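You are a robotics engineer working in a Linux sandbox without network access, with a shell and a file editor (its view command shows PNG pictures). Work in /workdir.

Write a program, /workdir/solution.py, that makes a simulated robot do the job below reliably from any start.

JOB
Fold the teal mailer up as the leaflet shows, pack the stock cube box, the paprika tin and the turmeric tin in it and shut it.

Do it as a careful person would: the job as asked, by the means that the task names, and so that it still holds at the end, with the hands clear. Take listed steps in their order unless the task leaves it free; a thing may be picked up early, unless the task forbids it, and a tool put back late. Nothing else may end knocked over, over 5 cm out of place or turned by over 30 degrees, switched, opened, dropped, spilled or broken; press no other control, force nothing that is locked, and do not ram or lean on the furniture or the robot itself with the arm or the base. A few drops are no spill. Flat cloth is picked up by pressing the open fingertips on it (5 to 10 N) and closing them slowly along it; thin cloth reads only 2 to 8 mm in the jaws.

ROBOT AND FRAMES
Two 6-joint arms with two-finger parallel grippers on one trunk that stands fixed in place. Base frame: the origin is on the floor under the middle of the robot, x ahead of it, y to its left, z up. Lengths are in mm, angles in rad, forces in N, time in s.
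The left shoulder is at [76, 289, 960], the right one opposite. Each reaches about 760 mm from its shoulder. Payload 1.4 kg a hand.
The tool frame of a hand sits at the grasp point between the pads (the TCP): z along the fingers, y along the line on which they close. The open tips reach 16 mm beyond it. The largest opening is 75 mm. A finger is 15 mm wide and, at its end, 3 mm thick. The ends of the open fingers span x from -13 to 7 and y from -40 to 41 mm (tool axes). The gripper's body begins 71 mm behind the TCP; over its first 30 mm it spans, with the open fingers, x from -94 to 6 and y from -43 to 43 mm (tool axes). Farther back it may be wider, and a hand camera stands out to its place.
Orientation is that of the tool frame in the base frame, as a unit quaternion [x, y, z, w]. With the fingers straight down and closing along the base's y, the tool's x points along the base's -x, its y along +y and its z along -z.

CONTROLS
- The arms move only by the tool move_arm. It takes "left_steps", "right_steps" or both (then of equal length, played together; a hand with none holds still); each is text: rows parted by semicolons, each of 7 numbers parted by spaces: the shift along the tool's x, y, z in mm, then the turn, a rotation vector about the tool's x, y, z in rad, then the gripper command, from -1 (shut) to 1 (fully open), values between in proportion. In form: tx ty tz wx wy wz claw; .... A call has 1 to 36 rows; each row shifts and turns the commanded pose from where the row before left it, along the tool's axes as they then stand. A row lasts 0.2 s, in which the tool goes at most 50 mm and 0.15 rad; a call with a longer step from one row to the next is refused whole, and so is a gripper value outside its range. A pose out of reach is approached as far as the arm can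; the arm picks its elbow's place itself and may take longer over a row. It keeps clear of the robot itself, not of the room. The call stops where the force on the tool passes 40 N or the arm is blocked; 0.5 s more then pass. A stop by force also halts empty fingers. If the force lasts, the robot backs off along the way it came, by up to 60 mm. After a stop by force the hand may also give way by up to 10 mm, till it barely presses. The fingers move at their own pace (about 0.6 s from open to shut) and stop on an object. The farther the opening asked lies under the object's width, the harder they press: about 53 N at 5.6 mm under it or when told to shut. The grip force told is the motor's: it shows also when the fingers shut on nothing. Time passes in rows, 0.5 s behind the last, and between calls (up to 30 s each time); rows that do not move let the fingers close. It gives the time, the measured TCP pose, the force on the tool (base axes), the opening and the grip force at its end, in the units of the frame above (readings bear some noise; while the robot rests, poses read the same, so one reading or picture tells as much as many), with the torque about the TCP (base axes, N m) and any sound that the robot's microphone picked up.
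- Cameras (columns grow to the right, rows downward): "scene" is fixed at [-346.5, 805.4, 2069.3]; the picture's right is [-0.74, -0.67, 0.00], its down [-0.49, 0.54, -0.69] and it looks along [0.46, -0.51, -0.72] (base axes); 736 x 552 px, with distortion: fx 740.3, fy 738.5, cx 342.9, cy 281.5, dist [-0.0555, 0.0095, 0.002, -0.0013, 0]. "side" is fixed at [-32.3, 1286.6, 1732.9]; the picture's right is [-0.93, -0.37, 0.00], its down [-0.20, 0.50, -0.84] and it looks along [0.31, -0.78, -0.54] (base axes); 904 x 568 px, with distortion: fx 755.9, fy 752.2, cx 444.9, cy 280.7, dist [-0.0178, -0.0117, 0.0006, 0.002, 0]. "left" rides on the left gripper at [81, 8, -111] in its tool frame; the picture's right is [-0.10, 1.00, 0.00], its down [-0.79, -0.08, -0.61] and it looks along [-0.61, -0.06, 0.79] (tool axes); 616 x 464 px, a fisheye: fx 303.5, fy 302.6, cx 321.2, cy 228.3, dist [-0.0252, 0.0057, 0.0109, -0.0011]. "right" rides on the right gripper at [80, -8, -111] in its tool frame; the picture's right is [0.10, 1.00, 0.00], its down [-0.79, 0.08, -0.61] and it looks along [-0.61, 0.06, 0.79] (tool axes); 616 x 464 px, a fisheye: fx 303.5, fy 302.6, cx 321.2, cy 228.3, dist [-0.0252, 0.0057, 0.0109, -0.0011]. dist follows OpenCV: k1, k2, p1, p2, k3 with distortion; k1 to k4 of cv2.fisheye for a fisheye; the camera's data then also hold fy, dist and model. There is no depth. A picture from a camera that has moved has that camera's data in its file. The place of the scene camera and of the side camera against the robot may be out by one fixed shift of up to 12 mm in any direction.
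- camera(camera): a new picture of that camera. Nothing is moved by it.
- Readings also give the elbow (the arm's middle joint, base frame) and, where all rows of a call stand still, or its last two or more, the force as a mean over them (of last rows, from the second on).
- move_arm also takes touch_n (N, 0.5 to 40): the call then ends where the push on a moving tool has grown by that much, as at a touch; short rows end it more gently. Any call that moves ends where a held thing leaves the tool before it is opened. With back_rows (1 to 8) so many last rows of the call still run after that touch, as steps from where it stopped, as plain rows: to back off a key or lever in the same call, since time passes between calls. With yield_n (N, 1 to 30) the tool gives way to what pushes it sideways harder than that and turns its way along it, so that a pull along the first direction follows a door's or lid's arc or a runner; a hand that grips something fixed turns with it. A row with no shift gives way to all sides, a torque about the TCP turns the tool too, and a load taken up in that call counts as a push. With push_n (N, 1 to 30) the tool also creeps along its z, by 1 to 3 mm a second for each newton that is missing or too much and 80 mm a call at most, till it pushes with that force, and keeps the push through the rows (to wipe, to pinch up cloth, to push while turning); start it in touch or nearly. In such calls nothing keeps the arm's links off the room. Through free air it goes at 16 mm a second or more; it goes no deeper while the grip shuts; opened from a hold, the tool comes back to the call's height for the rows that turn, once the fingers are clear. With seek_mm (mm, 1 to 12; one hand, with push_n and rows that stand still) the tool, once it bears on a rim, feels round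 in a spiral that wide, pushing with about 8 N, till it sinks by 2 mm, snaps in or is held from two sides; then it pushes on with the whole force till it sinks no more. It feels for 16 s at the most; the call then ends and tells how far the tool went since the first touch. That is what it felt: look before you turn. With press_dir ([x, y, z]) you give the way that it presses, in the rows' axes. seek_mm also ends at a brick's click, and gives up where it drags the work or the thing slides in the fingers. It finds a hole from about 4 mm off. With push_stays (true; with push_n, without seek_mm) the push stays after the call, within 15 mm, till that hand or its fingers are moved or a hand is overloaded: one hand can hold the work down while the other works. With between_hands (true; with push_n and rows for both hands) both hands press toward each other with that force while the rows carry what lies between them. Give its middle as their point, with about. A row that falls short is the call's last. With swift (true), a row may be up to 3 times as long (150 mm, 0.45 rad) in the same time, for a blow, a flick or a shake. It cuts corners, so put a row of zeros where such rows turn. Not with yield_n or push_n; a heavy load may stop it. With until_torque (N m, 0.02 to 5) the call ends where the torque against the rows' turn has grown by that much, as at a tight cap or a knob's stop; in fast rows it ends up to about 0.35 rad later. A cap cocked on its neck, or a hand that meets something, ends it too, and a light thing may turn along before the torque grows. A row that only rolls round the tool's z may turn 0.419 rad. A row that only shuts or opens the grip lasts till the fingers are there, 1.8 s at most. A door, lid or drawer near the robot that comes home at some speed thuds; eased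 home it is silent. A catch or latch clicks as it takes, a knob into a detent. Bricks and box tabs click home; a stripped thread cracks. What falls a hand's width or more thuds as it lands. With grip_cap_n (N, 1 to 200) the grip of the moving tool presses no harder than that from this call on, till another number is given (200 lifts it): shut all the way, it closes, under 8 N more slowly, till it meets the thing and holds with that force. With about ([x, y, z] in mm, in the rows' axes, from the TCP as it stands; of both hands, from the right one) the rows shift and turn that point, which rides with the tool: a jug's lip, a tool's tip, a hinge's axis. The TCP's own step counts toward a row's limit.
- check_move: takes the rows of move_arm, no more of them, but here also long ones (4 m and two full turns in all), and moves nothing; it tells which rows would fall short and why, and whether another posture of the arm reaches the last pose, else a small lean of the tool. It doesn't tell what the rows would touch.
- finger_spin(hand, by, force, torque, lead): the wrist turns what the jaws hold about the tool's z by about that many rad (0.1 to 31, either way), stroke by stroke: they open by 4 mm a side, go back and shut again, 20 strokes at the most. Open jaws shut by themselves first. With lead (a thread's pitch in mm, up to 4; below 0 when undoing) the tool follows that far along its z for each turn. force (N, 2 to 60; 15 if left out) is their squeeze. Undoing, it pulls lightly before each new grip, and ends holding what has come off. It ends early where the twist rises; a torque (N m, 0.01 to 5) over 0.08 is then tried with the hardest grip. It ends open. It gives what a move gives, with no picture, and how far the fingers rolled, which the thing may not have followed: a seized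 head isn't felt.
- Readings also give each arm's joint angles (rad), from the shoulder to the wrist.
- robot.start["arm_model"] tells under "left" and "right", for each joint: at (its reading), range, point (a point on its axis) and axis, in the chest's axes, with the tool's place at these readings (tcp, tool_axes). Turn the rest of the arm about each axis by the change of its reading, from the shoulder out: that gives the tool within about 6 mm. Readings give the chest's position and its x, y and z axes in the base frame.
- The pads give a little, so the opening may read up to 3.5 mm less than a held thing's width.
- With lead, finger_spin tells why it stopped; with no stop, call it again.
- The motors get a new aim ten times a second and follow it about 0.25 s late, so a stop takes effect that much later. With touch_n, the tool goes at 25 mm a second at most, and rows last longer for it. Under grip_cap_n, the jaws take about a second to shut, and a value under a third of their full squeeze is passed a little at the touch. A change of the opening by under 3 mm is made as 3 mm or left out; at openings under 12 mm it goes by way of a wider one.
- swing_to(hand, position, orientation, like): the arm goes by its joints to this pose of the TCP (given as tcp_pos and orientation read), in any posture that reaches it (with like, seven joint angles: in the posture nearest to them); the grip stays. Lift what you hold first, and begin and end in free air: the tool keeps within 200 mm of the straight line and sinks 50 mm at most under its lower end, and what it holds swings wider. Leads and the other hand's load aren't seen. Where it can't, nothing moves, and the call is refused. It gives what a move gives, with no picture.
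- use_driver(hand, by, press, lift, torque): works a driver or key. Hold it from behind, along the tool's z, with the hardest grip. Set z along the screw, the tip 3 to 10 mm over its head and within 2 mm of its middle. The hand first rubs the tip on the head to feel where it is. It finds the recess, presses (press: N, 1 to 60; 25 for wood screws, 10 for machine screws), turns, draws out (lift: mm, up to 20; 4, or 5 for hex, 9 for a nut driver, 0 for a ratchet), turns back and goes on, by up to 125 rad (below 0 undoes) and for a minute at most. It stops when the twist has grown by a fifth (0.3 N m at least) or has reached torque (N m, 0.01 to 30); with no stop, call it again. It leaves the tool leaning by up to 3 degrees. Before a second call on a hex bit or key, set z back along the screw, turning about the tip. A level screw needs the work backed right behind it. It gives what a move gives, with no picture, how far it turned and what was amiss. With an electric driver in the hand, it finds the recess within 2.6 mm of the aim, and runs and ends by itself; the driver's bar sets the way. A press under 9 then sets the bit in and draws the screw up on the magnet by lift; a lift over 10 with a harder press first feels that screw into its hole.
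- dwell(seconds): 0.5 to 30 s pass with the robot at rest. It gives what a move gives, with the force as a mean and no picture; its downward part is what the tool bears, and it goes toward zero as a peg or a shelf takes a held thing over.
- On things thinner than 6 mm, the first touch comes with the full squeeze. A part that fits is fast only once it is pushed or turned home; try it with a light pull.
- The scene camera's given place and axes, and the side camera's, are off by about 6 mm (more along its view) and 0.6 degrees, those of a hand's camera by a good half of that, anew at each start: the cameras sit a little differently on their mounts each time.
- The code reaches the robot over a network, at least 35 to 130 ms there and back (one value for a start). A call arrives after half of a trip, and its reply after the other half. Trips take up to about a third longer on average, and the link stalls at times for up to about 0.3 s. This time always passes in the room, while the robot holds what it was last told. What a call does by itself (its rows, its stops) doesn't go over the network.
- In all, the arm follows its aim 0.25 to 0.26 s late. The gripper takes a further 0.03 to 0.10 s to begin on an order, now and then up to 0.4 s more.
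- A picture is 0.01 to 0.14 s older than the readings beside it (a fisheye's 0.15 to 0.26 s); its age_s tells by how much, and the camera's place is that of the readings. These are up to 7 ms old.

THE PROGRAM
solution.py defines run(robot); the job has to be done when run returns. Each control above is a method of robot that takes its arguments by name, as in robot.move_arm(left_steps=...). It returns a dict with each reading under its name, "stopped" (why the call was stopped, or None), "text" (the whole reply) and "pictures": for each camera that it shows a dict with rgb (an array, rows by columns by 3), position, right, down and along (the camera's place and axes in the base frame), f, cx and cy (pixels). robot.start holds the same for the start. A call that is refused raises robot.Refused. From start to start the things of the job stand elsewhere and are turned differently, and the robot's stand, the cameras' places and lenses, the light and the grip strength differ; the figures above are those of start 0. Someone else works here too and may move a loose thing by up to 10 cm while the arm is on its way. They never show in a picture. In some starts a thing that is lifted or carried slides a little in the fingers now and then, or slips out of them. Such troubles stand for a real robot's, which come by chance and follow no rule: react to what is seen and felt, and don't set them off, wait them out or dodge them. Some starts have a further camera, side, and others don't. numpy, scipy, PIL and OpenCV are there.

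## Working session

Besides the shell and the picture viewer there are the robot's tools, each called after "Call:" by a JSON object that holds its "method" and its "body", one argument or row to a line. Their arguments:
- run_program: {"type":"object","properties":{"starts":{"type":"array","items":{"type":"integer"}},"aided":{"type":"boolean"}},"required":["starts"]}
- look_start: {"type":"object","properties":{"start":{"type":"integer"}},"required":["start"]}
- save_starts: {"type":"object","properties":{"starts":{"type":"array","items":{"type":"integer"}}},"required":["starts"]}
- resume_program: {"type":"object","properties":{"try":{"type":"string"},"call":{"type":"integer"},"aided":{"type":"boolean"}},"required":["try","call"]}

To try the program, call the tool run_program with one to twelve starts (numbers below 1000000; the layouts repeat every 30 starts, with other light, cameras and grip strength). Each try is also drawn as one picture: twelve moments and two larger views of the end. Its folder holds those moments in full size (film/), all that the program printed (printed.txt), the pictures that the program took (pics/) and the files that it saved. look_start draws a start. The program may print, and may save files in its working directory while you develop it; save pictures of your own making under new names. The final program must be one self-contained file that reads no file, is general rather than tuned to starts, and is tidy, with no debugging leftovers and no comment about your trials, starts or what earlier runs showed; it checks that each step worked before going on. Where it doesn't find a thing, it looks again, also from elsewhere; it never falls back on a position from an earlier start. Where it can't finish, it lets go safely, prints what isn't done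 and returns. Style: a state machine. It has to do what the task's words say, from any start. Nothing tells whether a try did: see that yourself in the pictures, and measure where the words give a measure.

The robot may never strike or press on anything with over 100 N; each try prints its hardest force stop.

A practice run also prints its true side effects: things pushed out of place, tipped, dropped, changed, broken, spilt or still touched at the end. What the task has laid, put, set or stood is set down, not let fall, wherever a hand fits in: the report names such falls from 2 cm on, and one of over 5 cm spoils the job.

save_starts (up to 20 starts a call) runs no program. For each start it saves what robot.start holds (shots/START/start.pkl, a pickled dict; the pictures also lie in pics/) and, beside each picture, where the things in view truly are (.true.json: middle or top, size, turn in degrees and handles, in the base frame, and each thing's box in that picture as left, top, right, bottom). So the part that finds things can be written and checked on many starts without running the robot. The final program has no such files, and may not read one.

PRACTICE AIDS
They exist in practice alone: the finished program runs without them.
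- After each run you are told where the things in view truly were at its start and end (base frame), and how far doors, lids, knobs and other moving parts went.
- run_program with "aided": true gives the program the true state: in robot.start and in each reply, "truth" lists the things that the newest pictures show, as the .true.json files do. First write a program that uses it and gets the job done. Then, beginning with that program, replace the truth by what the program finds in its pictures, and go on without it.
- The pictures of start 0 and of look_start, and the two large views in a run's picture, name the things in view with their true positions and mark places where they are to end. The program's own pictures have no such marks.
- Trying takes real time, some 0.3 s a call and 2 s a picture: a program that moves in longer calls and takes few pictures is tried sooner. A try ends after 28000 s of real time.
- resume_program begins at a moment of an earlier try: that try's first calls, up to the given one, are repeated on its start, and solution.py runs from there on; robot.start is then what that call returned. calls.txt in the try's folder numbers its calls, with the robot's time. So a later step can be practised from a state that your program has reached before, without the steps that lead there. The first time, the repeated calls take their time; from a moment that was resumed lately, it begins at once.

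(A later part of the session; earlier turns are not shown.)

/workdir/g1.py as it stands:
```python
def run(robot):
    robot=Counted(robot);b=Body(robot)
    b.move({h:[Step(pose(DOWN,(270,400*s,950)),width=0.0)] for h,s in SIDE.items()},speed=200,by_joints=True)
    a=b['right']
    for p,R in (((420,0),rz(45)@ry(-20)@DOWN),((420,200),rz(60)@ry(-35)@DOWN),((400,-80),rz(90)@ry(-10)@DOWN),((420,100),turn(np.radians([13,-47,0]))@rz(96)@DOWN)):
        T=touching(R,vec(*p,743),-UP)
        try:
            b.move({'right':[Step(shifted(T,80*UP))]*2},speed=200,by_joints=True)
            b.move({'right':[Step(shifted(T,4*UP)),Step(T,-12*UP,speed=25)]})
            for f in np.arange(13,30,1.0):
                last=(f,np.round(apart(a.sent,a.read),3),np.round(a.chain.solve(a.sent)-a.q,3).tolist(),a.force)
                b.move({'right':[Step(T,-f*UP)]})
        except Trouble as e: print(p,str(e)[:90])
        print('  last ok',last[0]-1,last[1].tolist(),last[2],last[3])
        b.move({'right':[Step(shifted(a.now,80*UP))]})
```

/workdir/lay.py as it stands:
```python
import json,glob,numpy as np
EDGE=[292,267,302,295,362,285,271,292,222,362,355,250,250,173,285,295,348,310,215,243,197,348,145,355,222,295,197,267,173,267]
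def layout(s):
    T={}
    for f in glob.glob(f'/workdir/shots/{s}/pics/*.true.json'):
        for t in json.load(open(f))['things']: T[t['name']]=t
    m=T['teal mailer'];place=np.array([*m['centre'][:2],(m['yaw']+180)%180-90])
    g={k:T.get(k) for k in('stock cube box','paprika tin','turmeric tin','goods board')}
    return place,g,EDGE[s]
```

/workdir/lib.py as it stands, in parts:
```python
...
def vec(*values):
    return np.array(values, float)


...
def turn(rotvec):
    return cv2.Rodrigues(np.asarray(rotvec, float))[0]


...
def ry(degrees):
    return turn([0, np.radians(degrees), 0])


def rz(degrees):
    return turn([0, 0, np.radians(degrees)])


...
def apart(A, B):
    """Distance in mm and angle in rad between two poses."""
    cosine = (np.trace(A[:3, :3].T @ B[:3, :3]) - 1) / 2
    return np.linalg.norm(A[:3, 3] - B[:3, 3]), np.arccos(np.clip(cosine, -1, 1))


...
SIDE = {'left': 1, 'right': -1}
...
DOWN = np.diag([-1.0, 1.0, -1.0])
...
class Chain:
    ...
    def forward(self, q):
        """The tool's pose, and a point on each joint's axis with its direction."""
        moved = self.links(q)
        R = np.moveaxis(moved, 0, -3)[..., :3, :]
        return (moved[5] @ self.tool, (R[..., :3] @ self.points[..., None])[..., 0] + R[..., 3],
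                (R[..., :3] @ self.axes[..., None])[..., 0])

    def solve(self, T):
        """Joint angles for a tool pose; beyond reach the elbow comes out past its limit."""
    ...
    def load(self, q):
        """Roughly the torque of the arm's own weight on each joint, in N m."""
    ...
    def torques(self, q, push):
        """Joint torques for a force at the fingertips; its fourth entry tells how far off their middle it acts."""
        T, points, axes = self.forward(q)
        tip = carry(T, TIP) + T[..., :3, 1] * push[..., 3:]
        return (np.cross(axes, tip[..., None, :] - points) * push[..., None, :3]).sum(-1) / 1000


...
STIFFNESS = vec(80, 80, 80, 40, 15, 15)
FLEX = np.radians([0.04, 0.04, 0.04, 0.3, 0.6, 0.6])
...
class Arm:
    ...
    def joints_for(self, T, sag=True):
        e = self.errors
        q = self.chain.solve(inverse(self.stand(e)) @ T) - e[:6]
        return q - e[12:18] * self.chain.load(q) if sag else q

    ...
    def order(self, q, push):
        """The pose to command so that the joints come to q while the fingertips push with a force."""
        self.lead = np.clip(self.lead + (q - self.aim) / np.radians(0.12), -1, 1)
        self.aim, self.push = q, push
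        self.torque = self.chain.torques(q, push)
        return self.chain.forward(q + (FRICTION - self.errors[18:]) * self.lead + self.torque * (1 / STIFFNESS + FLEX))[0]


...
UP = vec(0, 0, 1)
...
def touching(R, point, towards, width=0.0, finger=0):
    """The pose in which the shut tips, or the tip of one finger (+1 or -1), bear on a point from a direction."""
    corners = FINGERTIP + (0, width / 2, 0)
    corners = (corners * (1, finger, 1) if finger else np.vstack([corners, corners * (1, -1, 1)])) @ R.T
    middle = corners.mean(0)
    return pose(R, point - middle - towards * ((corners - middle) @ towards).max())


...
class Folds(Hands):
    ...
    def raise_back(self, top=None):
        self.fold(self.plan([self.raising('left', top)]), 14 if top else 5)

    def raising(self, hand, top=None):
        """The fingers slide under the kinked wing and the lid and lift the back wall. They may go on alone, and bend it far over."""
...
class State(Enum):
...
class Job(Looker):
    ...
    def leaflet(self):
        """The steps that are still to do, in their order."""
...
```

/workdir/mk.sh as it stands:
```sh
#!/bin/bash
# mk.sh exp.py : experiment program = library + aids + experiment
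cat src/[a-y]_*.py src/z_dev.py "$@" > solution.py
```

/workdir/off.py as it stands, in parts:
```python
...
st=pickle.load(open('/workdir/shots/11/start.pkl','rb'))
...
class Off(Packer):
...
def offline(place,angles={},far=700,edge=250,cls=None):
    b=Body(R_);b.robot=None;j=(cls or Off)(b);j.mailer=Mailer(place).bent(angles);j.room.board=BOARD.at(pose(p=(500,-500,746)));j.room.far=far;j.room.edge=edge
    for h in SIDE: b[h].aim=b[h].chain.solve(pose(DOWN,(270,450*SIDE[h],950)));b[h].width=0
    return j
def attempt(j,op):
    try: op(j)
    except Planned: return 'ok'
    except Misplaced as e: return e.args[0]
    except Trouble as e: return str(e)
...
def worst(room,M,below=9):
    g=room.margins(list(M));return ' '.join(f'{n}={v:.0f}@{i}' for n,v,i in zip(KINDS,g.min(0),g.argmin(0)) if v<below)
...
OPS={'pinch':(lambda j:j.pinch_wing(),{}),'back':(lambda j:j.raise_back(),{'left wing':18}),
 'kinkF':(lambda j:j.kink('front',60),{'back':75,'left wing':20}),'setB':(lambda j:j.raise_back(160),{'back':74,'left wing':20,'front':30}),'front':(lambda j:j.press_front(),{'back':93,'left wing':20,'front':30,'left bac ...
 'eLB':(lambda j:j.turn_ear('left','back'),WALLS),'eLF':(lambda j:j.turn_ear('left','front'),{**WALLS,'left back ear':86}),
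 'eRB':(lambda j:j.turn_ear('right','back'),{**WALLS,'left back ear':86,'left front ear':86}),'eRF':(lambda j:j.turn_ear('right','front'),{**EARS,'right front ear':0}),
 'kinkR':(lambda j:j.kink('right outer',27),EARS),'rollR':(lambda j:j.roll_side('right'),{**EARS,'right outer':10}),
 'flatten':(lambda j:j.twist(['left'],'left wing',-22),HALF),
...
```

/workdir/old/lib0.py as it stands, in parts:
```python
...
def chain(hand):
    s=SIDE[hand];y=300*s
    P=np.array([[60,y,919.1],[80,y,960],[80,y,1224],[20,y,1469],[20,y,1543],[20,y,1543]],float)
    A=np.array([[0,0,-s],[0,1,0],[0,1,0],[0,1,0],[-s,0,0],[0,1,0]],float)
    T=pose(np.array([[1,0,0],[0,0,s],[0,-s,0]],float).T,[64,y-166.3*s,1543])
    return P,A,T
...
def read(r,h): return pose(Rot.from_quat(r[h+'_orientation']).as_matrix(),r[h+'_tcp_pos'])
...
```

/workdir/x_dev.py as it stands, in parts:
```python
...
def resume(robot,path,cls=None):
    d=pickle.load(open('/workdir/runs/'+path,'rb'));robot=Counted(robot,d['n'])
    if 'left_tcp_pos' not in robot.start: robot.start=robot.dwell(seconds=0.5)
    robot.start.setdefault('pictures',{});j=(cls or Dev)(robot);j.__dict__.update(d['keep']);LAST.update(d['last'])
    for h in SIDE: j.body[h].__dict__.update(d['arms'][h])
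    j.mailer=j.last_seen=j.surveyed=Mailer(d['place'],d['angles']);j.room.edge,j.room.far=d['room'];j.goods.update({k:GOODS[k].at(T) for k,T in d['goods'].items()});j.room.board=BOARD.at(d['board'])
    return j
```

```bash
cd /workdir; cat > /tmp/d2.py <<'E'
exec(open('/workdir/off.py').read())
np.set_printoptions(precision=3)
print(st['arm_model']['right']['range'])
j=offline((420,60,0));a=j.body['right']
for p,R in (((420,0),rz(45)@ry(-20)@DOWN),((420,200),rz(60)@ry(-35)@DOWN),((400,-80),rz(90)@ry(-10)@DOWN),((420,100),turn(np.radians([13,-47,0]))@rz(96)@DOWN)):
    T=touching(R,vec(*p,743),-UP);q=a.joints_for(T);print(q,a.chain.solve(a.order(q,vec(0,0,-21,0))))
for run,ck,p in(('088_start34','0203',(53,71,-24,-4,46,14,1,25,102,-50,-15)),('088_start34','0239',(53,71,-24,-1,46,17,0,27,102,-49,-16)),('088_start46','0169',(52,71,-23,-3,46,14,3,27,96,-48,-20)),('088_start46','0272',None),('088_start50','0153',(53,70,-15,-1,46,14,2,26,103,-50,-16)),('088_start32','0093',(53,70,-18,-1,46,15,4,27,96,-47,-13)),('088_start44','0291',(55,70,-27,-3,46,15,4,29,99,-47,-15))):
    d=pickle.load(open(f'/workdir/runs/{run}/ck_{ck}.pkl','rb'));j=offline(d['place'],d['angles'],800,250);j.may_move=False
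    for h in SIDE: j.body[h].errors=d['arms'][h]['errors']
    build,free=j.raising('left')
    if p is None: attempt(j,lambda j:j.raise_back());M=j.moments
    else: M=list(build(j.mailer,dict(zip(free,p))))
    a=j.body['right'];print(run,ck)
    for k in(0,3):
        s=M[k][1]['right'];q=a.joints_for(s.T);T=a.order(q,s.push);print('  R',q,a.chain.solve(T))
    a=j.body['left'];print('  L',np.array([a.joints_for(s['left'].T)[2] for m,s in M[:10]]))
E
python3 /tmp/d2.py; sed -n 205,216p runs/088_start34/calls.txt;  sed -n 170,184p runs/088_start46/calls.txt | tr '\n' ';'
```

```text
[[-2.58309, 3.01942], [-1.53589, 2.05949], [0.0, 0.0], [0.03491, 3.05433], [-1.53589, 1.53589], [0.03491, 3.10669], [-2.05949, 2.05949]]
[ 0.691  0.818  1.578  0.397  1.538 -0.089] [ 0.694  0.956  1.642  0.421  1.535 -0.084]
[ 0.934  1.194  0.921  0.419  1.506 -0.093] [ 0.938  1.372  1.011  0.494  1.51  -0.096]
[ 0.599  0.751  1.687  0.604  1.427 -0.965] [ 0.595  0.845  1.751  0.61   1.405 -0.97 ]
[ 1.074  0.976  1.62  -0.124  2.143 -0.806] [ 1.078  1.128  1.691 -0.062  1.99  -0.747]
088_start34 0203
  R [ 1.214  1.177  1.044  0.233  2.158 -0.815] [ 1.22   1.19   1.037  0.228  2.165 -0.822]
  R [ 1.163  1.426  0.697  0.305  2.124 -0.862] [ 1.156  1.553  0.756  0.359  2.015 -0.832]
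  L [0.449 0.736 0.727 0.747 0.819 0.881 0.976 1.045 1.145 1.298]
088_start34 0239
  R [ 1.204  1.147  1.096  0.201  2.124 -0.823] [ 1.21   1.16   1.089  0.196  2.132 -0.829]
  R [ 1.155  1.388  0.768  0.265  2.092 -0.866] [ 1.148  1.515  0.827  0.32   1.987 -0.837]
  L [0.463 0.739 0.729 0.749 0.821 0.883 0.977 1.046 1.146 1.299]
088_start46 0169
  R [ 1.226  1.159  1.065  0.126  2.112 -0.85 ] [ 1.233  1.173  1.058  0.121  2.12  -0.857]
  R [ 1.184  1.436  0.659  0.239  2.082 -0.884] [ 1.178  1.567  0.722  0.302  1.986 -0.853]
  L [0.452 0.751 0.743 0.762 0.836 0.899 0.994 1.065 1.156 1.299]
   plan 1.2 m2.3 52 70 -18 -1 46 14 2 27 98 -49 -17
088_start46 0272
  R [ 1.227  1.156  1.078  0.118  2.089 -0.961] [ 1.233  1.169  1.071  0.113  2.096 -0.967]
  R [ 1.186  1.432  0.675  0.231  2.06  -0.993] [ 1.18   1.564  0.738  0.295  1.964 -0.962]
  L [0.523 0.767 0.758 0.776 0.843 0.9   0.988 1.052 1.126 1.254]
088_start50 0153
  R [ 1.126  0.798  1.919 -0.505  1.596 -1.454] [ 1.132  0.811  1.925 -0.51   1.603 -1.461]
  R [ 1.121  1.005  1.682 -0.476  1.592 -1.457] [ 1.115  1.126  1.743 -0.386  1.555 -1.426]
  L [2.105 2.132 2.126 2.131 2.14  2.147 2.153 2.153 2.216 2.31 ]
088_start32 0093
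  R [ 1.256  1.096  1.145  0.266  2.151 -0.767] [ 1.262  1.109  1.137  0.261  2.157 -0.773]
  R [ 1.206  1.306  0.893  0.28   2.12  -0.815] [ 1.2    1.429  0.948  0.33   2.01  -0.786]
  L [0.457 0.728 0.718 0.738 0.81  0.872 0.966 1.034 1.099 1.217]
088_start44 0291
  R [ 1.177  0.932  1.471  0.102  2.218 -0.647] [ 1.183  0.945  1.464  0.097  2.225 -0.653]
  R [ 1.114  1.097  1.33   0.036  2.183 -0.712] [ 1.108  1.211  1.38   0.075  2.068 -0.683]
  L [0.451 0.7   0.688 0.708 0.776 0.833 0.919 0.979 1.107 1.28 ]
205 398.6 s move_arm
206 398.7 s camera
207 398.8 s camera
208 398.9 s camera
209 399.0 s camera
210 401.5 s move_arm
211 403.6 s move_arm
212 406.2 s move_arm
213 408.8 s move_arm
214 413.1 s move_arm
215 418.3 s move_arm
216 418.4 s camera
170 344.0 s move_arm;171 347.6 s move_arm;172 347.7 s camera;173 347.8 s camera;174 347.9 s camera;175 348.0 s camera;176 350.6 s move_arm;177 352.2 s move_arm;178 353.8 s move_arm;179 355.3 s move_arm;180 358.1 s move_arm;181 360.7 s move_arm;182 365.3 s move_arm;183 369.6 s move_arm;184 371.9 s move_arm;
```

```bash
cd /workdir; sed -i "s/b.move({'right':\[Step(T,-f\*UP)\]})/b.move({'right':[Step(T,-f*UP)]*6})/" g1.py; ./mk.sh g1.py
```

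```text
(no output)
```

Call:
{"method": "run_program", "body": {
  "starts": [11,4]
}}

```text
start 11: the program ran to its end; ended at 139 s after 72 calls; force stops 0; side effects: none; picture: runs/090_start11/film.png
truly, at the start (base frame, mm): teal mailer middle [364.0, 84.0, 741.0], turned -96.0 degrees; stock cube box middle [683.0, -249.0, 762.0], turned -71.0 degrees; teal mailer inside top [368.0, 84.0, 743.0], turned -96.0 degrees; paprika tin middle [603.0, -277.0, 762.0], turned -71.0 degrees; turmeric tin middle [523.0, -305.0, 762.0], turned -71.0 degrees; teal mailer front wall middle [277.0, 93.0, 741.0], turned to 0.0 degrees (shut 90.0, open 0.0); teal mailer right front ear middle [265.0, -27.0, 741.0], turned to -0.0 degrees (shut 90.0, open 0.0); teal mailer right outer wall middle [351.0, -43.0, 741.0], turned to -0.0 degrees (shut 90.0, open 0.0); teal mailer right wall top middle [347.0, -75.0, 741.0], turned to 0.0 degrees (shut 90.0, open 0.0); teal mailer right inner wall middle [344.0, -107.0, 741.0], turned to 0.0 degrees (shut 90.0, open 0.0); teal mailer left front ear middle [290.0, 214.0, 741.0], turned to -0.0 degrees (shut 90.0, open 0.0); teal mailer back wall middle [452.0, 75.0, 741.0], turned to -0.0 degrees (shut 90.0, open 0.0); teal mailer right back ear middle [437.0, -45.0, 741.0], turned to 0.0 degrees (shut 90.0, open 0.0); teal mailer left outer wall middle [377.0, 211.0, 741.0], turned to -0.0 degrees (shut 90.0, open 0.0); teal mailer left wall top middle [381.0, 243.0, 741.0], turned to 0.0 degrees (shut 90.0, open 0.0); teal mailer left back ear middle [463.0, 195.0, 741.0], turned to 0.0 degrees (shut 90.0, open 0.0)
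truly, at the end (base frame, mm): teal mailer middle [360.0, 79.0, 742.0], turned -98.0 degrees; stock cube box middle [683.0, -249.0, 762.0], turned -71.0 degrees; teal mailer inside top [364.0, 79.0, 743.0], turned -98.0 degrees; paprika tin middle [603.0, -277.0, 762.0], turned -71.0 degrees; turmeric tin middle [523.0, -305.0, 762.0], turned -71.0 degrees; teal mailer back wall middle [447.0, 68.0, 741.0], turned to 0.0 degrees (shut 90.0, open 0.0); teal mailer left back ear middle [462.0, 188.0, 742.0], turned to 0.1 degrees (shut 90.0, open 0.0); teal mailer left outer wall middle [377.0, 206.0, 742.0], turned to 0.0 degrees (shut 90.0, open 0.0); teal mailer lid middle [533.0, 56.0, 742.0], turned to 0.0 degrees (shut 90.0, open 0.0); teal mailer front wall middle [273.0, 91.0, 742.0], turned to -0.0 degrees (shut 90.0, open 0.0); teal mailer right back ear middle [430.0, -52.0, 742.0], turned to 0.1 degrees (shut 90.0, open 0.0); teal mailer right outer wall middle [343.0, -47.0, 742.0], turned to 0.1 degrees (shut 90.0, open 0.0); teal mailer left wall top middle [382.0, 238.0, 742.0], turned to 0.5 degrees (shut 90.0, open 0.0); teal mailer left lid wing middle [549.0, 163.0, 742.0], turned to 0.1 degrees (shut 90.0, open 0.0); teal mailer left front ear middle [290.0, 211.0, 742.0], turned to 0.1 degrees (shut 90.0, open 0.0); teal mailer right wall top middle [339.0, -79.0, 742.0], turned to -0.1 degrees (shut 90.0, open 0.0)
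truly, parts that move: teal mailer front wall turns from 90 (shut) to 0 (open) degrees: 0 at the start, 0 to 0 on the way, -0 at the end; teal mailer right front ear turns from 90 (shut) to 0 (open) degrees: -0 at the start, -0 to 0.1 on the way, 0 at the end; teal mailer right outer wall turns from 90 (shut) to 0 (open) degrees: -0 at the start, -0.2 to 0.1 on the way, 0.1 at the end; teal mailer right wall top turns from 90 (shut) to 0 (open) degrees: 0 at the start, -0.9 to 0 on the way, -0.1 at the end; teal mailer right inner wall turns from 90 (shut) to 0 (open) degrees: 0 at the start, 0 to 1.2 on the way, 0.1 at the end; teal mailer left front ear turns from 90 (shut) to 0 (open) degrees: -0 at the start, -0 to 0.1 on the way, 0.1 at the end; teal mailer back wall turns from 90 (shut) to 0 (open) degrees: -0 at the start, -0 to 0.1 on the way, 0 at the end; teal mailer right back ear turns from 90 (shut) to 0 (open) degrees: 0 at the start, 0 to 0.1 on the way, 0.1 at the end
  last ok 28.0 [117.405, 0.284] [0.001, 0.168, 0.083, 0.033, 0.004, -0.002] [-1.1 -1.5 31.7]
(420, 200) stopped in row 5 (right hand): the arm was blocked (hand on something outside); the comman
  last ok 19.0 [145.986, 0.311] [0.003, 0.174, 0.066, 0.072, 0.015, -0.0] [-3.2 -6.1 26. ]
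  last ok 28.0 [80.901, 0.182] [-0.004, 0.143, 0.065, -0.028, -0.028, -0.003] [ 0.7  1.7 28.3]
(420, 100) stopped in row 6 (right hand): the arm was blocked (hand on something outside); the comman
  last ok 28.0 [158.172, 0.458] [-0.016, 0.166, 0.055, 0.177, -0.283, 0.08] [-5.7 -5.2 28.1]

start 4: the program ran to its end; ended at 140 s after 73 calls; force stops 0; side effects: none; picture: runs/090_start4/film.png
truly, at the start (base frame, mm): teal mailer middle [502.0, 274.0, 741.0], turned -95.0 degrees; stock cube box middle [631.0, -65.0, 762.0], turned -79.0 degrees; teal mailer inside top [506.0, 274.0, 743.0], turned -95.0 degrees; paprika tin middle [548.0, -81.0, 762.0], turned -79.0 degrees; turmeric tin middle [464.0, -98.0, 762.0], turned -79.0 degrees; teal mailer right front ear middle [406.0, 160.0, 741.0], turned to -0.0 degrees (shut 90.0, open 0.0); teal mailer front wall middle [415.0, 281.0, 741.0], turned to 0.0 degrees (shut 90.0, open 0.0); teal mailer right outer wall middle [492.0, 147.0, 741.0], turned to -0.0 degrees (shut 90.0, open 0.0); teal mailer right wall top middle [489.0, 115.0, 741.0], turned to 0.0 degrees (shut 90.0, open 0.0); teal mailer right inner wall middle [486.0, 83.0, 741.0], turned to 0.0 degrees (shut 90.0, open 0.0); teal mailer left front ear middle [426.0, 402.0, 741.0], turned to -0.0 degrees (shut 90.0, open 0.0); teal mailer right back ear middle [578.0, 146.0, 741.0], turned to 0.0 degrees (shut 90.0, open 0.0); teal mailer left outer wall middle [512.0, 401.0, 741.0], turned to -0.0 degrees (shut 90.0, open 0.0); teal mailer back wall middle [590.0, 267.0, 741.0], turned to -0.0 degrees (shut 90.0, open 0.0); teal mailer left wall top middle [515.0, 433.0, 741.0], turned to 0.0 degrees (shut 90.0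, open 0.0); teal mailer left inner wall middle [518.0, 465.0, 741.0], turned to 0.0 degrees (shut 90.0, open 0.0)
truly, at the end (base frame, mm): teal mailer middle [504.0, 276.0, 742.0], turned -95.0 degrees; stock cube box middle [631.0, -65.0, 762.0], turned -79.0 degrees; teal mailer inside top [508.0, 276.0, 743.0], turned -95.0 degrees; paprika tin middle [548.0, -81.0, 762.0], turned -79.0 degrees; turmeric tin middle [464.0, -98.0, 762.0], turned -79.0 degrees; teal mailer right front ear middle [407.0, 163.0, 742.0], turned to 0.0 degrees (shut 90.0, open 0.0); teal mailer right inner wall middle [488.0, 85.0, 742.0], turned to -0.0 degrees (shut 90.0, open 0.0); teal mailer right wall top middle [490.0, 117.0, 742.0], turned to -0.0 degrees (shut 90.0, open 0.0); teal mailer right outer wall middle [493.0, 149.0, 742.0], turned to 0.0 degrees (shut 90.0, open 0.0); teal mailer right back ear middle [580.0, 148.0, 742.0], turned to 0.0 degrees (shut 90.0, open 0.0); teal mailer front wall middle [417.0, 283.0, 742.0], turned to 0.0 degrees (shut 90.0, open 0.0); goods board middle [548.0, -81.0, 746.0], turned -79.0 degrees; teal mailer left front ear middle [428.0, 404.0, 742.0], turned to 0.0 degrees (shut 90.0, open 0.0); teal mailer back wall middle [592.0, 269.0, 742.0], turned to -0.0 degrees (shut 90.0, open 0.0); teal mailer right lid wing middle [670.0, 153.0, 742.0], turned to 0.0 degrees (shut 90.0, open 0.0); teal mailer left outer wall middle [515.0, 403.0, 742.0], turned to 0.1 degrees (shut 90.0, open 0.0)
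truly, parts that move: teal mailer right front ear turns from 90 (shut) to 0 (open) degrees: -0 at the start, -0 to -0 on the way, 0 at the end; teal mailer front wall turns from 90 (shut) to 0 (open) degrees: 0 at the start, 0 to 0 on the way, 0 at the end; teal mailer right outer wall turns from 90 (shut) to 0 (open) degrees: -0 at the start, -0 to -0 on the way, 0 at the end; teal mailer right wall top turns from 90 (shut) to 0 (open) degrees: 0 at the start, 0 to 0 on the way, -0 at the end; teal mailer right inner wall turns from 90 (shut) to 0 (open) degrees: 0 at the start, 0 to 0 on the way, -0 at the end; teal mailer left front ear turns from 90 (shut) to 0 (open) degrees: -0 at the start, -0 to -0 on the way, 0 at the end; teal mailer right back ear turns from 90 (shut) to 0 (open) degrees: 0 at the start, 0 to 0 on the way, 0 at the end; teal mailer left outer wall turns from 90 (shut) to 0 (open) degrees: -0 at the start, -0 to 0.1 on the way, 0.1 at the end
  last ok 28.0 [112.378, 0.276] [-0.002, 0.161, 0.076, 0.038, -0.009, 0.003] [-3.3 -3.1 30. ]
(420, 200) stopped in row 4 (right hand): the arm was blocked (hand on something outside); the comman
  last ok 20.0 [147.177, 0.306] [-0.001, 0.172, 0.082, 0.052, -0.006, 0.003] [-3.3 -5.9 26.6]
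  last ok 28.0 [77.401, 0.172] [-0.005, 0.138, 0.063, -0.035, -0.045, -0.001] [-1.4  1.4 28.3]
(420, 100) stopped in row 6 (right hand): the arm was blocked (hand on something outside); the comman
  last ok 28.0 [146.226, 0.42] [-0.013, 0.159, 0.046, 0.155, -0.266, 0.076] [-4.7 -3.6 27.1]
```

```bash
cd /workdir; cat r1.py; cat > g2.py <<'E'
def run(robot):
    j=resume(robot,'088_start46/ck_0169.pkl');np.set_printoptions(precision=3)
    old=j.body.hear
    def hear(r):
        old(r);a=j.body['right']
        print(j.body.robot.n,r['stopped'],np.round(apart(a.sent,a.read),2).tolist(),'q',a.q,'err',a.chain.solve(a.sent)-a.q,a.force,[l for l in r['text'].split('\n') if 'reach' in l],file=j.log)
    j.body.hear=hear
    j.step,j.action=next(j.leaflet());j.stop_at='.';j.run(State.WORK)
E
./mk.sh x_dev.py g2.py
```

```text
def run(robot):
    j=resume(robot,'085_start26/ck_0417.pkl');j.aided=True
    try:
        for k in range(2):
            j.on_inspect();j.step='roll';j.may_move=False
            try: j.latch('right')
            except Trouble as t: j.note(f'TROUBLE {t}');j.back_off()
            if j.latched: break
        j.on_inspect()
    except Exception:
        import traceback;print(traceback.format_exc()[-900:])
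    j.report()
```

Call:
{"method": "resume_program", "body": {
  "try": "088_start46",
  "call": 169,
  "aided": true
}}

```text
start 46: the program ran to its end; ended at 364 s after 16 calls; force stops 0; side effects: none; picture: runs/091_start46/film.png
truly, at the start (base frame, mm): teal mailer middle [491.0, 245.0, 741.0], turned -88.0 degrees; stock cube box middle [659.0, -113.0, 762.0], turned -101.0 degrees; teal mailer inside top [495.0, 245.0, 743.0], turned -88.0 degrees; paprika tin middle [576.0, -98.0, 762.0], turned -101.0 degrees; turmeric tin middle [492.0, -82.0, 762.0], turned -101.0 degrees; teal mailer right front ear middle [408.0, 121.0, 741.0], turned to -0.0 degrees (shut 90.0, open 0.0); teal mailer front wall middle [403.0, 242.0, 741.0], turned to 0.0 degrees (shut 90.0, open 0.0); teal mailer right outer wall middle [495.0, 117.0, 741.0], turned to -0.0 degrees (shut 90.0, open 0.0); teal mailer right wall top middle [496.0, 85.0, 741.0], turned to 0.0 degrees (shut 90.0, open 0.0); teal mailer right inner wall middle [497.0, 53.0, 741.0], turned to 0.0 degrees (shut 90.0, open 0.0); teal mailer left front ear middle [400.0, 363.0, 741.0], turned to -0.0 degrees (shut 90.0, open 0.0); teal mailer left outer wall middle [487.0, 372.0, 741.0], turned to -0.0 degrees (shut 90.0, open 0.0); teal mailer right back ear middle [581.0, 127.0, 741.0], turned to 0.0 degrees (shut 90.0, open 0.0); teal mailer back wall middle [579.0, 248.0, 741.0], turned to -0.0 degrees (shut 90.0, open 0.0); teal mailer left wall top middle [486.0, 405.0, 741.0], turned to 0.0 degrees (shut 90.0, open 0.0); teal mailer left inner wall middle [485.0, 436.0, 741.0], turned to 0.0 degrees (shut 90.0, open 0.0)
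truly, at the end (base frame, mm): teal mailer middle [424.0, 224.0, 741.0], turned -81.0 degrees; stock cube box middle [659.0, -113.0, 762.0], turned -101.0 degrees; teal mailer inside top [428.0, 225.0, 743.0], turned -81.0 degrees; paprika tin middle [576.0, -98.0, 762.0], turned -101.0 degrees; turmeric tin middle [492.0, -82.0, 762.0], turned -101.0 degrees; teal mailer right front ear middle [357.0, 91.0, 742.0], turned to 0.0 degrees (shut 90.0, open 0.0); teal mailer left front ear middle [319.0, 330.0, 742.0], turned to 0.0 degrees (shut 90.0, open 0.0); teal mailer left outer wall middle [404.0, 350.0, 742.0], turned to 0.1 degrees (shut 90.0, open 0.0); teal mailer left wall top middle [399.0, 382.0, 742.0], turned to -0.0 degrees (shut 90.0, open 0.0); teal mailer right outer wall middle [443.0, 98.0, 742.0], turned to 0.0 degrees (shut 90.0, open 0.0); teal mailer front wall middle [337.0, 211.0, 742.0], turned to 0.1 degrees (shut 90.0, open 0.0); teal mailer right wall top middle [448.0, 66.0, 742.0], turned to -0.0 degrees (shut 90.0, open 0.0); teal mailer left inner wall middle [394.0, 414.0, 742.0], turned to -0.0 degrees (shut 90.0, open 0.0); teal mailer right inner wall middle [453.0, 35.0, 742.0], turned to -0.0 degrees (shut 90.0, open 0.0); teal mailer left back ear middle [490.0, 357.0, 742.0], turned to 0.2 degrees (shut 90.0, open 0.0); teal mailer right back ear middle [528.0, 118.0, 742.0], turned to 0.0 degrees (shut 90.0, open 0.0)
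truly, parts that move: teal mailer right front ear turns from 90 (shut) to 0 (open) degrees: -0 at the start, -0 to -0 on the way, 0 at the end; teal mailer front wall turns from 90 (shut) to 0 (open) degrees: 0 at the start, 0 to 0.1 on the way, 0.1 at the end; teal mailer right outer wall turns from 90 (shut) to 0 (open) degrees: -0 at the start, -0 to 0.2 on the way, 0 at the end; teal mailer right wall top turns from 90 (shut) to 0 (open) degrees: 0 at the start, 0 to 0 on the way, -0 at the end; teal mailer right inner wall turns from 90 (shut) to 0 (open) degrees: 0 at the start, 0 to 0 on the way, -0 at the end; teal mailer left front ear turns from 90 (shut) to 0 (open) degrees: -0 at the start, -0 to -0 on the way, 0 at the end; teal mailer left outer wall turns from 90 (shut) to 0 (open) degrees: -0 at the start, -0 to 0.1 on the way, 0.1 at the end; teal mailer right back ear turns from 90 (shut) to 0 (open) degrees: 0 at the start, 0 to 0 on the way, 0 at the end
SHORT ["right hand out of reach, approached as far as the arm can: row 18 (row 18: the arm can't take that pose from this posture; short by 5.0 mm and 0.017 rad)"]
```

```bash
cd /workdir; cut -c1-330 runs/091*/log.txt
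```

```text
  plan 5.1 m1.4 52 71 -23 -3 46 14 3 27 96 -48 -20 M(424,225,9)
170 None [6.21, 0.01] q [ 0.988  0.826  0.517  1.347  1.604 -0.017] err [ 0.004  0.005 -0.034  0.02   0.007  0.009] [-1.  -2.3 -2.2] []
171 None [6.99, 0.02] q [ 1.23   1.162  1.073  0.117  2.115 -0.864] err [ 0.004  0.012 -0.001  0.004  0.007 -0.001] [-0.8 -1.2  1.3] []
  confirmed 0.79 [0.673 2.761 -0.076] wL=18
176 stopped in row 9 (right hand): the arm was blocked; the commanded pose is now the measured one [131.7, 0.31] q [ 1.187  1.456  0.661  0.157  2.114 -0.906] err [-0.007  0.113  0.06   0.135 -0.125  0.045] [ 1.3  3.4 -0.4] []
  TROUBLE stopped in row 9 (right hand): the arm was blocked; the commanded pose is now the measured one M(424,225,742,9)
177 None [15.67, 0.05] q [ 1.25   1.087  1.203  0.04   2.131 -0.85 ] err [ 0.007 -0.016 -0.    -0.024  0.038 -0.001] [ 4.   9.1 -3.2] []
178 None [15.8, 0.05] q [ 1.25   1.087  1.203  0.04   2.131 -0.85 ] err [ 0.007 -0.016 -0.    -0.024  0.038 -0.001] [ 2.   5.9 -1.7] []
179 None [7.18, 0.04] q [ 0.958  0.963  0.319  1.412  1.599 -0.03 ] err [ 0.002 -0.101  0.176 -0.088  0.005  0.036] [-2.6 -3.3 -0.7] ["right hand out of reach, approached as far as the arm can: row 18 (row 18: the arm can't take that pose from this posture; short by 5.0 mm and 0.017 rad)"]
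  TROUBLE right hand out of reach, approached as far as the arm can: row 18 (row 18: the arm can't take that pose from this posture; short by 5.0 mm and 0.017 rad) M(424,224,9)
180 None [1.05, 0.0] q [ 0.958  0.977  0.29   1.424  1.599 -0.03 ] err [ 0.001 -0.011  0.025 -0.01  -0.    -0.   ] [-2.2 -1.6 -1. ] []
181 None [10.4, 0.03] q [0.963 0.867 0.489 1.325 1.604 0.009] err [ 0.009 -0.031  0.021 -0.011  0.015 -0.003] [3.2 4.  1.3] []
  judged 0.78 after 1
  SEEN (417.7,228.2,9.3) F=-1 B=-1 lid=1 eRF=3 oL=-1 oR=-1 tL=1 iL=1 iR=1 wL=19 ERR(0,-0,-0) 
== raise the back wall [185] t364 real53
```

```bash
cd /workdir; cat > /tmp/d3.py <<'E'
exec(open('/workdir/off.py').read())
Off.quiet=True
def defl(j,h,s,f=1):
    a=j.body[h];q=a.joints_for(s.T);t=a.chain.torques(q,s.push*vec(f,f,f,1));return apart(a.chain.forward(q+t*(1/STIFFNESS+FLEX))[0],a.chain.forward(q)[0])[0]
for n,place in(('setB',(420,60,0)),('setB',(420,210,5)),('front',(457,50,0)),('front',(457,210,0)),('rollR',(420,210,0)),('eLB',(420,210,0)),('lid',(420,60,0))):
    op,A=OPS[n];j=offline(place,A,800,250);j.may_move=False;attempt(j,op)
    print(n,place,{h:round(max([defl(j,h,s[h]) for m,s in j.moments if h in s]+[0])) for h in SIDE},worst(j.room,j.moments))
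E
python3 /tmp/d3.py; cat src/k_judge.py
```

```text
setB (420, 60, 0) {'left': 62, 'right': 86} l:card=6@1 r:card=6@7
setB (420, 210, 5) {'left': 50, 'right': 118} l:card=3@1 r:card=5@6
front (457, 50, 0) {'left': 76, 'right': 75} l:table=7@12 r:card=3@12 arms=6@12
front (457, 210, 0) {'left': 52, 'right': 103} l:joint=6@0 l:trunk=9@0 r:card=1@9 arms=8@12
rollR (420, 210, 0) {'left': 45, 'right': 36} l:card=3@1
eLB (420, 210, 0) {'left': 8, 'right': 91} l:joint=7@0 l:card=0@1
lid (420, 60, 0) {'left': 45, 'right': 0} 


# ---------------------------------------------------------------- seeing the mailer

NAMES = list(PANELS)
PARENTS = [NAMES.index(panel[0] or 'floor') for panel in PANELS.values()]
HINGES = np.array([panel[1] for panel in PANELS.values()])
LINEAGE = np.eye(len(NAMES), dtype=bool)
for child, parent in enumerate(PARENTS):
    LINEAGE[child] |= LINEAGE[parent]


def panel_map():
    """Which panel covers each square millimetre of the flat blank, with a narrow margin round it."""
    image = np.zeros((512, 512), np.uint8)
    for k, (_, _, outline) in enumerate(PANELS.values()):
        cv2.fillPoly(image, [np.int32(np.round(outline[:, ::-1] + (256, 160)))], k + 1)
    return np.where(image > 0, image, cv2.dilate(image, None)).astype(int) - 1


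PANEL_MAP = panel_map()


def panel_at(u, v):
    return PANEL_MAP[np.clip(u + 160.5, 0, 511).astype(int), np.clip(v + 256.5, 0, 511).astype(int)]


def panel_edges(spacing=6.0):
    """Points round all panels: their panel, place and direction, and the crease that they lie on (0 on a cut edge)."""
    found = []
    for k, (_, _, outline) in enumerate(PANELS.values()):
        for a, b in zip(outline, np.roll(outline, -1, 0)):
            count, along = round(np.linalg.norm(b - a) / spacing), unit(b - a)
            for point in a + (np.arange(count)[:, None] + 0.5) / max(count, 1) * (b - a):
                beyond = panel_at(*(point + 2.2 * vec(-along[1], along[0])))
                crease = k if beyond == PARENTS[k] != k else beyond if beyond > 0 and PARENTS[beyond] == k else 0
                found.append((k, (*point, 1.5), (*along, 0), crease))
    return [np.array(column) for column in zip(*found)]


EDGE_PANEL, EDGE_POINT, EDGE_ALONG, EDGE_CREASE = panel_edges()
SCANNED = {'front': (-5, 125), 'back': (-5, 125), 'lid': (-40, 95), 'flap': (-20, 125), 'ear': (-60, 125),
           'outer': (-5, 100), 'top': (-5, 100), 'inner': (-5, 110), 'wing': (-30, 130)}


def state_of(mailer):
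    """The mailer as one row of numbers: x, y, yaw, and then the angles of all panels but the floor."""
    return np.r_[mailer.place, [mailer.angles[name] for name in NAMES[1:]]]


def mailer_of(state):
    return Mailer(state[:3], dict(zip(NAMES, (0.0, *state[3:]))))


def panel_poses(states):
    """For a stack of states the poses that take each panel from the flat blank to the room."""
    turns = np.tile(np.eye(4), (len(states), len(NAMES), 1, 1))
    turns[..., :3, :3] = Rotation.from_rotvec(np.radians(states[:, 2:, None] * np.where(
        np.arange(len(NAMES))[:, None], (0, -1, 0), (0, 0, 1))).reshape(-1, 3)).as_matrix().reshape(turns[..., :3, :3].shape)
    poses = HINGES @ turns @ np.linalg.inv(HINGES)
    poses[:, 0, :3, 3] = np.c_[states[:, :2], np.full(len(states), TABLE)]
    for k in range(1, len(NAMES)):
        poses[:, k] = poses[:, PARENTS[k]] @ poses[:, k]
    return poses


class Sighting:
    """The edges of the mailer's panels as one camera would see them, for a stack of states."""

    def __init__(self, view, camera, states, poses, chosen=slice(None)):
        self.view, self.panel = view, EDGE_PANEL[chosen]
        back = np.linalg.inv(poses)
        eye = back[..., :3, :3] @ camera[:3, 3] + back[..., :3, 3]
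        R, ray = poses[:, self.panel, :3], eye[:, self.panel] - EDGE_POINT[chosen]
        face, crease = np.sign(ray[..., 2]), EDGE_CREASE[chosen]
        self.points = np.einsum('hnij,nj->hni', R[..., :3], EDGE_POINT[chosen]) + R[..., 3] + 1.5 * face[..., None] * R[..., 2]
        self.pixels = view.project(self.points, camera)
        tangent = view.project(self.points + np.einsum('hnij,nj->hni', R[..., :3], EDGE_ALONG[chosen]), camera) - self.pixels
        length = np.linalg.norm(tangent, axis=-1) + 1e-9
        self.normals = tangent[..., ::-1] * (1, -1) * (face / length)[..., None]
        local = carry(back, self.points[:, None]) - (0, 0, 1.5)
        depth = local[..., 2] / (local[..., 2] - eye[..., None, 2] + 1.5)
        behind = (depth > 0) & (depth < 1) & (np.abs(local[..., 2]) > 0.6)
        behind &= panel_at(*(local[..., k] + depth * (eye[..., None, k] - local[..., k]) for k in (0, 1))) == np.arange(len(NAMES))[:, None]
        sharp = (crease == 0) | (states[:, 2 + crease] * face < -35)
        slant = np.abs(ray[..., 2]) / np.linalg.norm(ray, axis=-1)
        self.weights = np.minimum(length, 0.8) * np.clip(10 * slant - 0.7, 0, 1) * (sharp & ~behind.any(1))

    def evidence(self, offsets, gap):
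        """At offsets along the outward normals: how much like the border of a teal face the picture is, whether it is teal inside, and whether it is in plain view."""
        spots = np.float32(self.pixels[..., None, :] + np.r_[offsets - gap, offsets + gap][:, None] * self.normals[..., None, :])
        values = np.concatenate([cv2.remap(self.view.features, part, None, cv2.INTER_LINEAR) for part in spots.reshape(len(spots), -1, 2 * len(offsets), 2)])
        inside, outside = np.split(np.moveaxis(values.reshape(*spots.shape[:-1], 3), -1, 0), 2, -1)
        strength = np.hypot(np.maximum(0, inside[0] - outside[0]), inside[1] - outside[1])
        return strength, np.clip(10 * inside[0] - 2, 0, 1), np.minimum(inside[2], outside[2]) > 0.5

    def support(self):
        strength, teal, plain = self.evidence(np.arange(-1.5, 1.6, 0.75), 1.5)
        best = (teal * strength).max(-1) / 0.13
        return self.weights * plain.all(-1) * (best ** 2 / (1 + best ** 2) - 0.4 - 0.6 * (1 - teal.max(-1)))

    def offsets(self, reach):
        """How far outward the nearest clear edge lies from each point, and how sure it is."""
        steps = np.linspace(-reach, reach, 8 + int(3 * reach) | 1)
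        strength, teal, plain = (part[0] for part in self.evidence(steps, 1.25))
        strength = strength * (0.25 + 0.75 * teal)
        peak = (strength > np.roll(strength, 1, 1)) & (strength >= np.roll(strength, -1, 1)) & (np.abs(steps) < reach) & plain
        sure = peak * teal * strength ** 2 / (0.15 ** 2 + strength ** 2) * np.exp(-(steps / reach) ** 2)
        return steps[sure.argmax(1)], sure.max(1) * self.weights[0]


class Fit:
    """The mailer's state fitted to some pictures, beginning with an expected one. Each picture's camera may be a little off."""

    def __init__(self, views, expected, fixed=()):
        self.views, self.expected, self.state = views, state_of(expected), state_of(expected)
        self.free = [k for k, name in enumerate(NAMES) if k and name not in fixed]
        self.slips = np.zeros((len(views), 6))

    @property
    def middle(self):
        return vec(*self.state[:2], TABLE)

    def sightings(self, states, chosen=slice(None)):
        poses, middle = panel_poses(states), pose(p=self.middle)
        return [Sighting(view, middle @ inverse(nudge(slip)) @ inverse(middle) @ view.pose, states, poses, chosen)
                for view, slip in zip(self.views, self.slips)]

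    def share(self):
        """The evidence for the state as a share of the most that there could be."""
        seen = self.sightings(self.state[None])
        most = sum(0.6 * (each.weights * each.evidence(np.zeros(1), 3)[2][..., 0]).sum() for each in seen)
        return sum(each.support().sum() for each in seen) / (most + 1)

    def slide(self, spread):
        """Search for the place at which most of the mailer falls on teal."""
        rng, points = np.random.default_rng(0), mailer_of(np.r_[0, 0, 0, self.state[3:]]).cloud[::7]
        for scale in (1, 1, 0.4, 0.15):
            places = self.state[:3] + scale * spread * np.r_[[(0, 0, 0)], rng.normal(size=(250, 3))]
            spots = carry(np.array([pose(rz(yaw), (x, y, 0)) for x, y, yaw in places]), points)
            score = -0.004 * np.linalg.norm((places - self.expected[:3]) / spread, axis=1)
            for view in self.views:
                teal, _, plain = cv2.remap(view.features, np.float32(view.project(spots)), None, cv2.INTER_LINEAR).transpose(2, 0, 1)
                score += np.where(plain > 0.5, np.clip(10 * teal - 2, 0, 1), 0.7).mean(1) / len(self.views)
            self.state[:3] = places[score.argmax()]

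    def scan(self, k):
        """Try all angles of one crease. Gives by how much it has changed."""
        name, before = NAMES[k], self.state[2 + k]
        angles = np.r_[before, np.arange(*SCANNED[name.split()[-1]], 2 if name in ('back', 'lid') else 3)]
        states = np.tile(self.state, (len(angles), 1))
        states[:, 2 + k] = angles
        score = sum(each.support().sum(1) for each in self.sightings(states, np.flatnonzero(LINEAGE[EDGE_PANEL, k])))
        self.state[2 + k] = angles[np.argmax(score - np.log1p(((angles - self.expected[2 + k]) / 6) ** 2))]
        return abs(self.state[2 + k] - before)

    def polish(self, reaches):
        """Draw the model's edges on to the nearest ones in the pictures."""
        size = len(self.state)
        loose = np.r_[100, 100, 30, np.where(np.isin(np.arange(1, len(NAMES)), self.free), 8, 0.01),
                      np.concatenate([(1.5, 1.5, 1, 0.006, 0.006, 0.004) if view.fisheye else (2, 2, 2, 0.015, 0.015, 0.006) for view in self.views])]
        start = np.r_[self.state, np.zeros(self.slips.size)]
        for reach in reaches:
            hinges, rows, sides = panel_poses(self.state[None])[0] @ HINGES, [], []
            axes = np.radians(np.r_[[UP], -hinges[1:, :3, 1]])
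            for k, seen in enumerate(self.sightings(self.state[None])):
                offset, sure = seen.offsets(reach)
                used = sure > 0.02
                points, normals = seen.points[0, used], seen.normals[0, used]
                slope = ((seen.view.project(points + np.eye(3)[:, None]) - seen.view.project(points)) * normals).sum(-1).T
                J = np.zeros((len(points), len(loose)))
                J[:, :2] = slope[:, :2]
                J[:, 2:size] = (np.cross(axes, points[:, None] - hinges[:, :3, 3]) * slope[:, None]).sum(-1) * LINEAGE[seen.panel[used]]
                J[:, size + 6 * k:size + 6 * k + 6] = np.c_[slope, np.cross(points - self.middle, slope)]
                rows.append(J)
                sides.append((offset[used], sure[used]))
            J, (offset, sure), step = np.vstack(rows), np.hstack(sides), np.zeros(len(loose))
            now = np.r_[self.state, self.slips.ravel()]
            for scale in (reach, reach / 2, reach / 3, reach / 3):
                weighed = J.T * sure / (1 + ((offset - J @ step) / scale) ** 2) / (0.5 * reach) ** 2
                step = np.linalg.solve(weighed @ J + np.diag(loose ** -2.0), weighed @ offset + (start - now) / loose ** 2)
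            self.state, self.slips = (now + step)[:size], (now + step)[size:].reshape(-1, 6)

    def settle(self):
        self.polish((10, 6, 4))
        for _ in range(3):
            changes = [self.scan(k) for k in self.free]
            self.polish((4, 3))
            if max(changes, default=0) < 8:
                break
```

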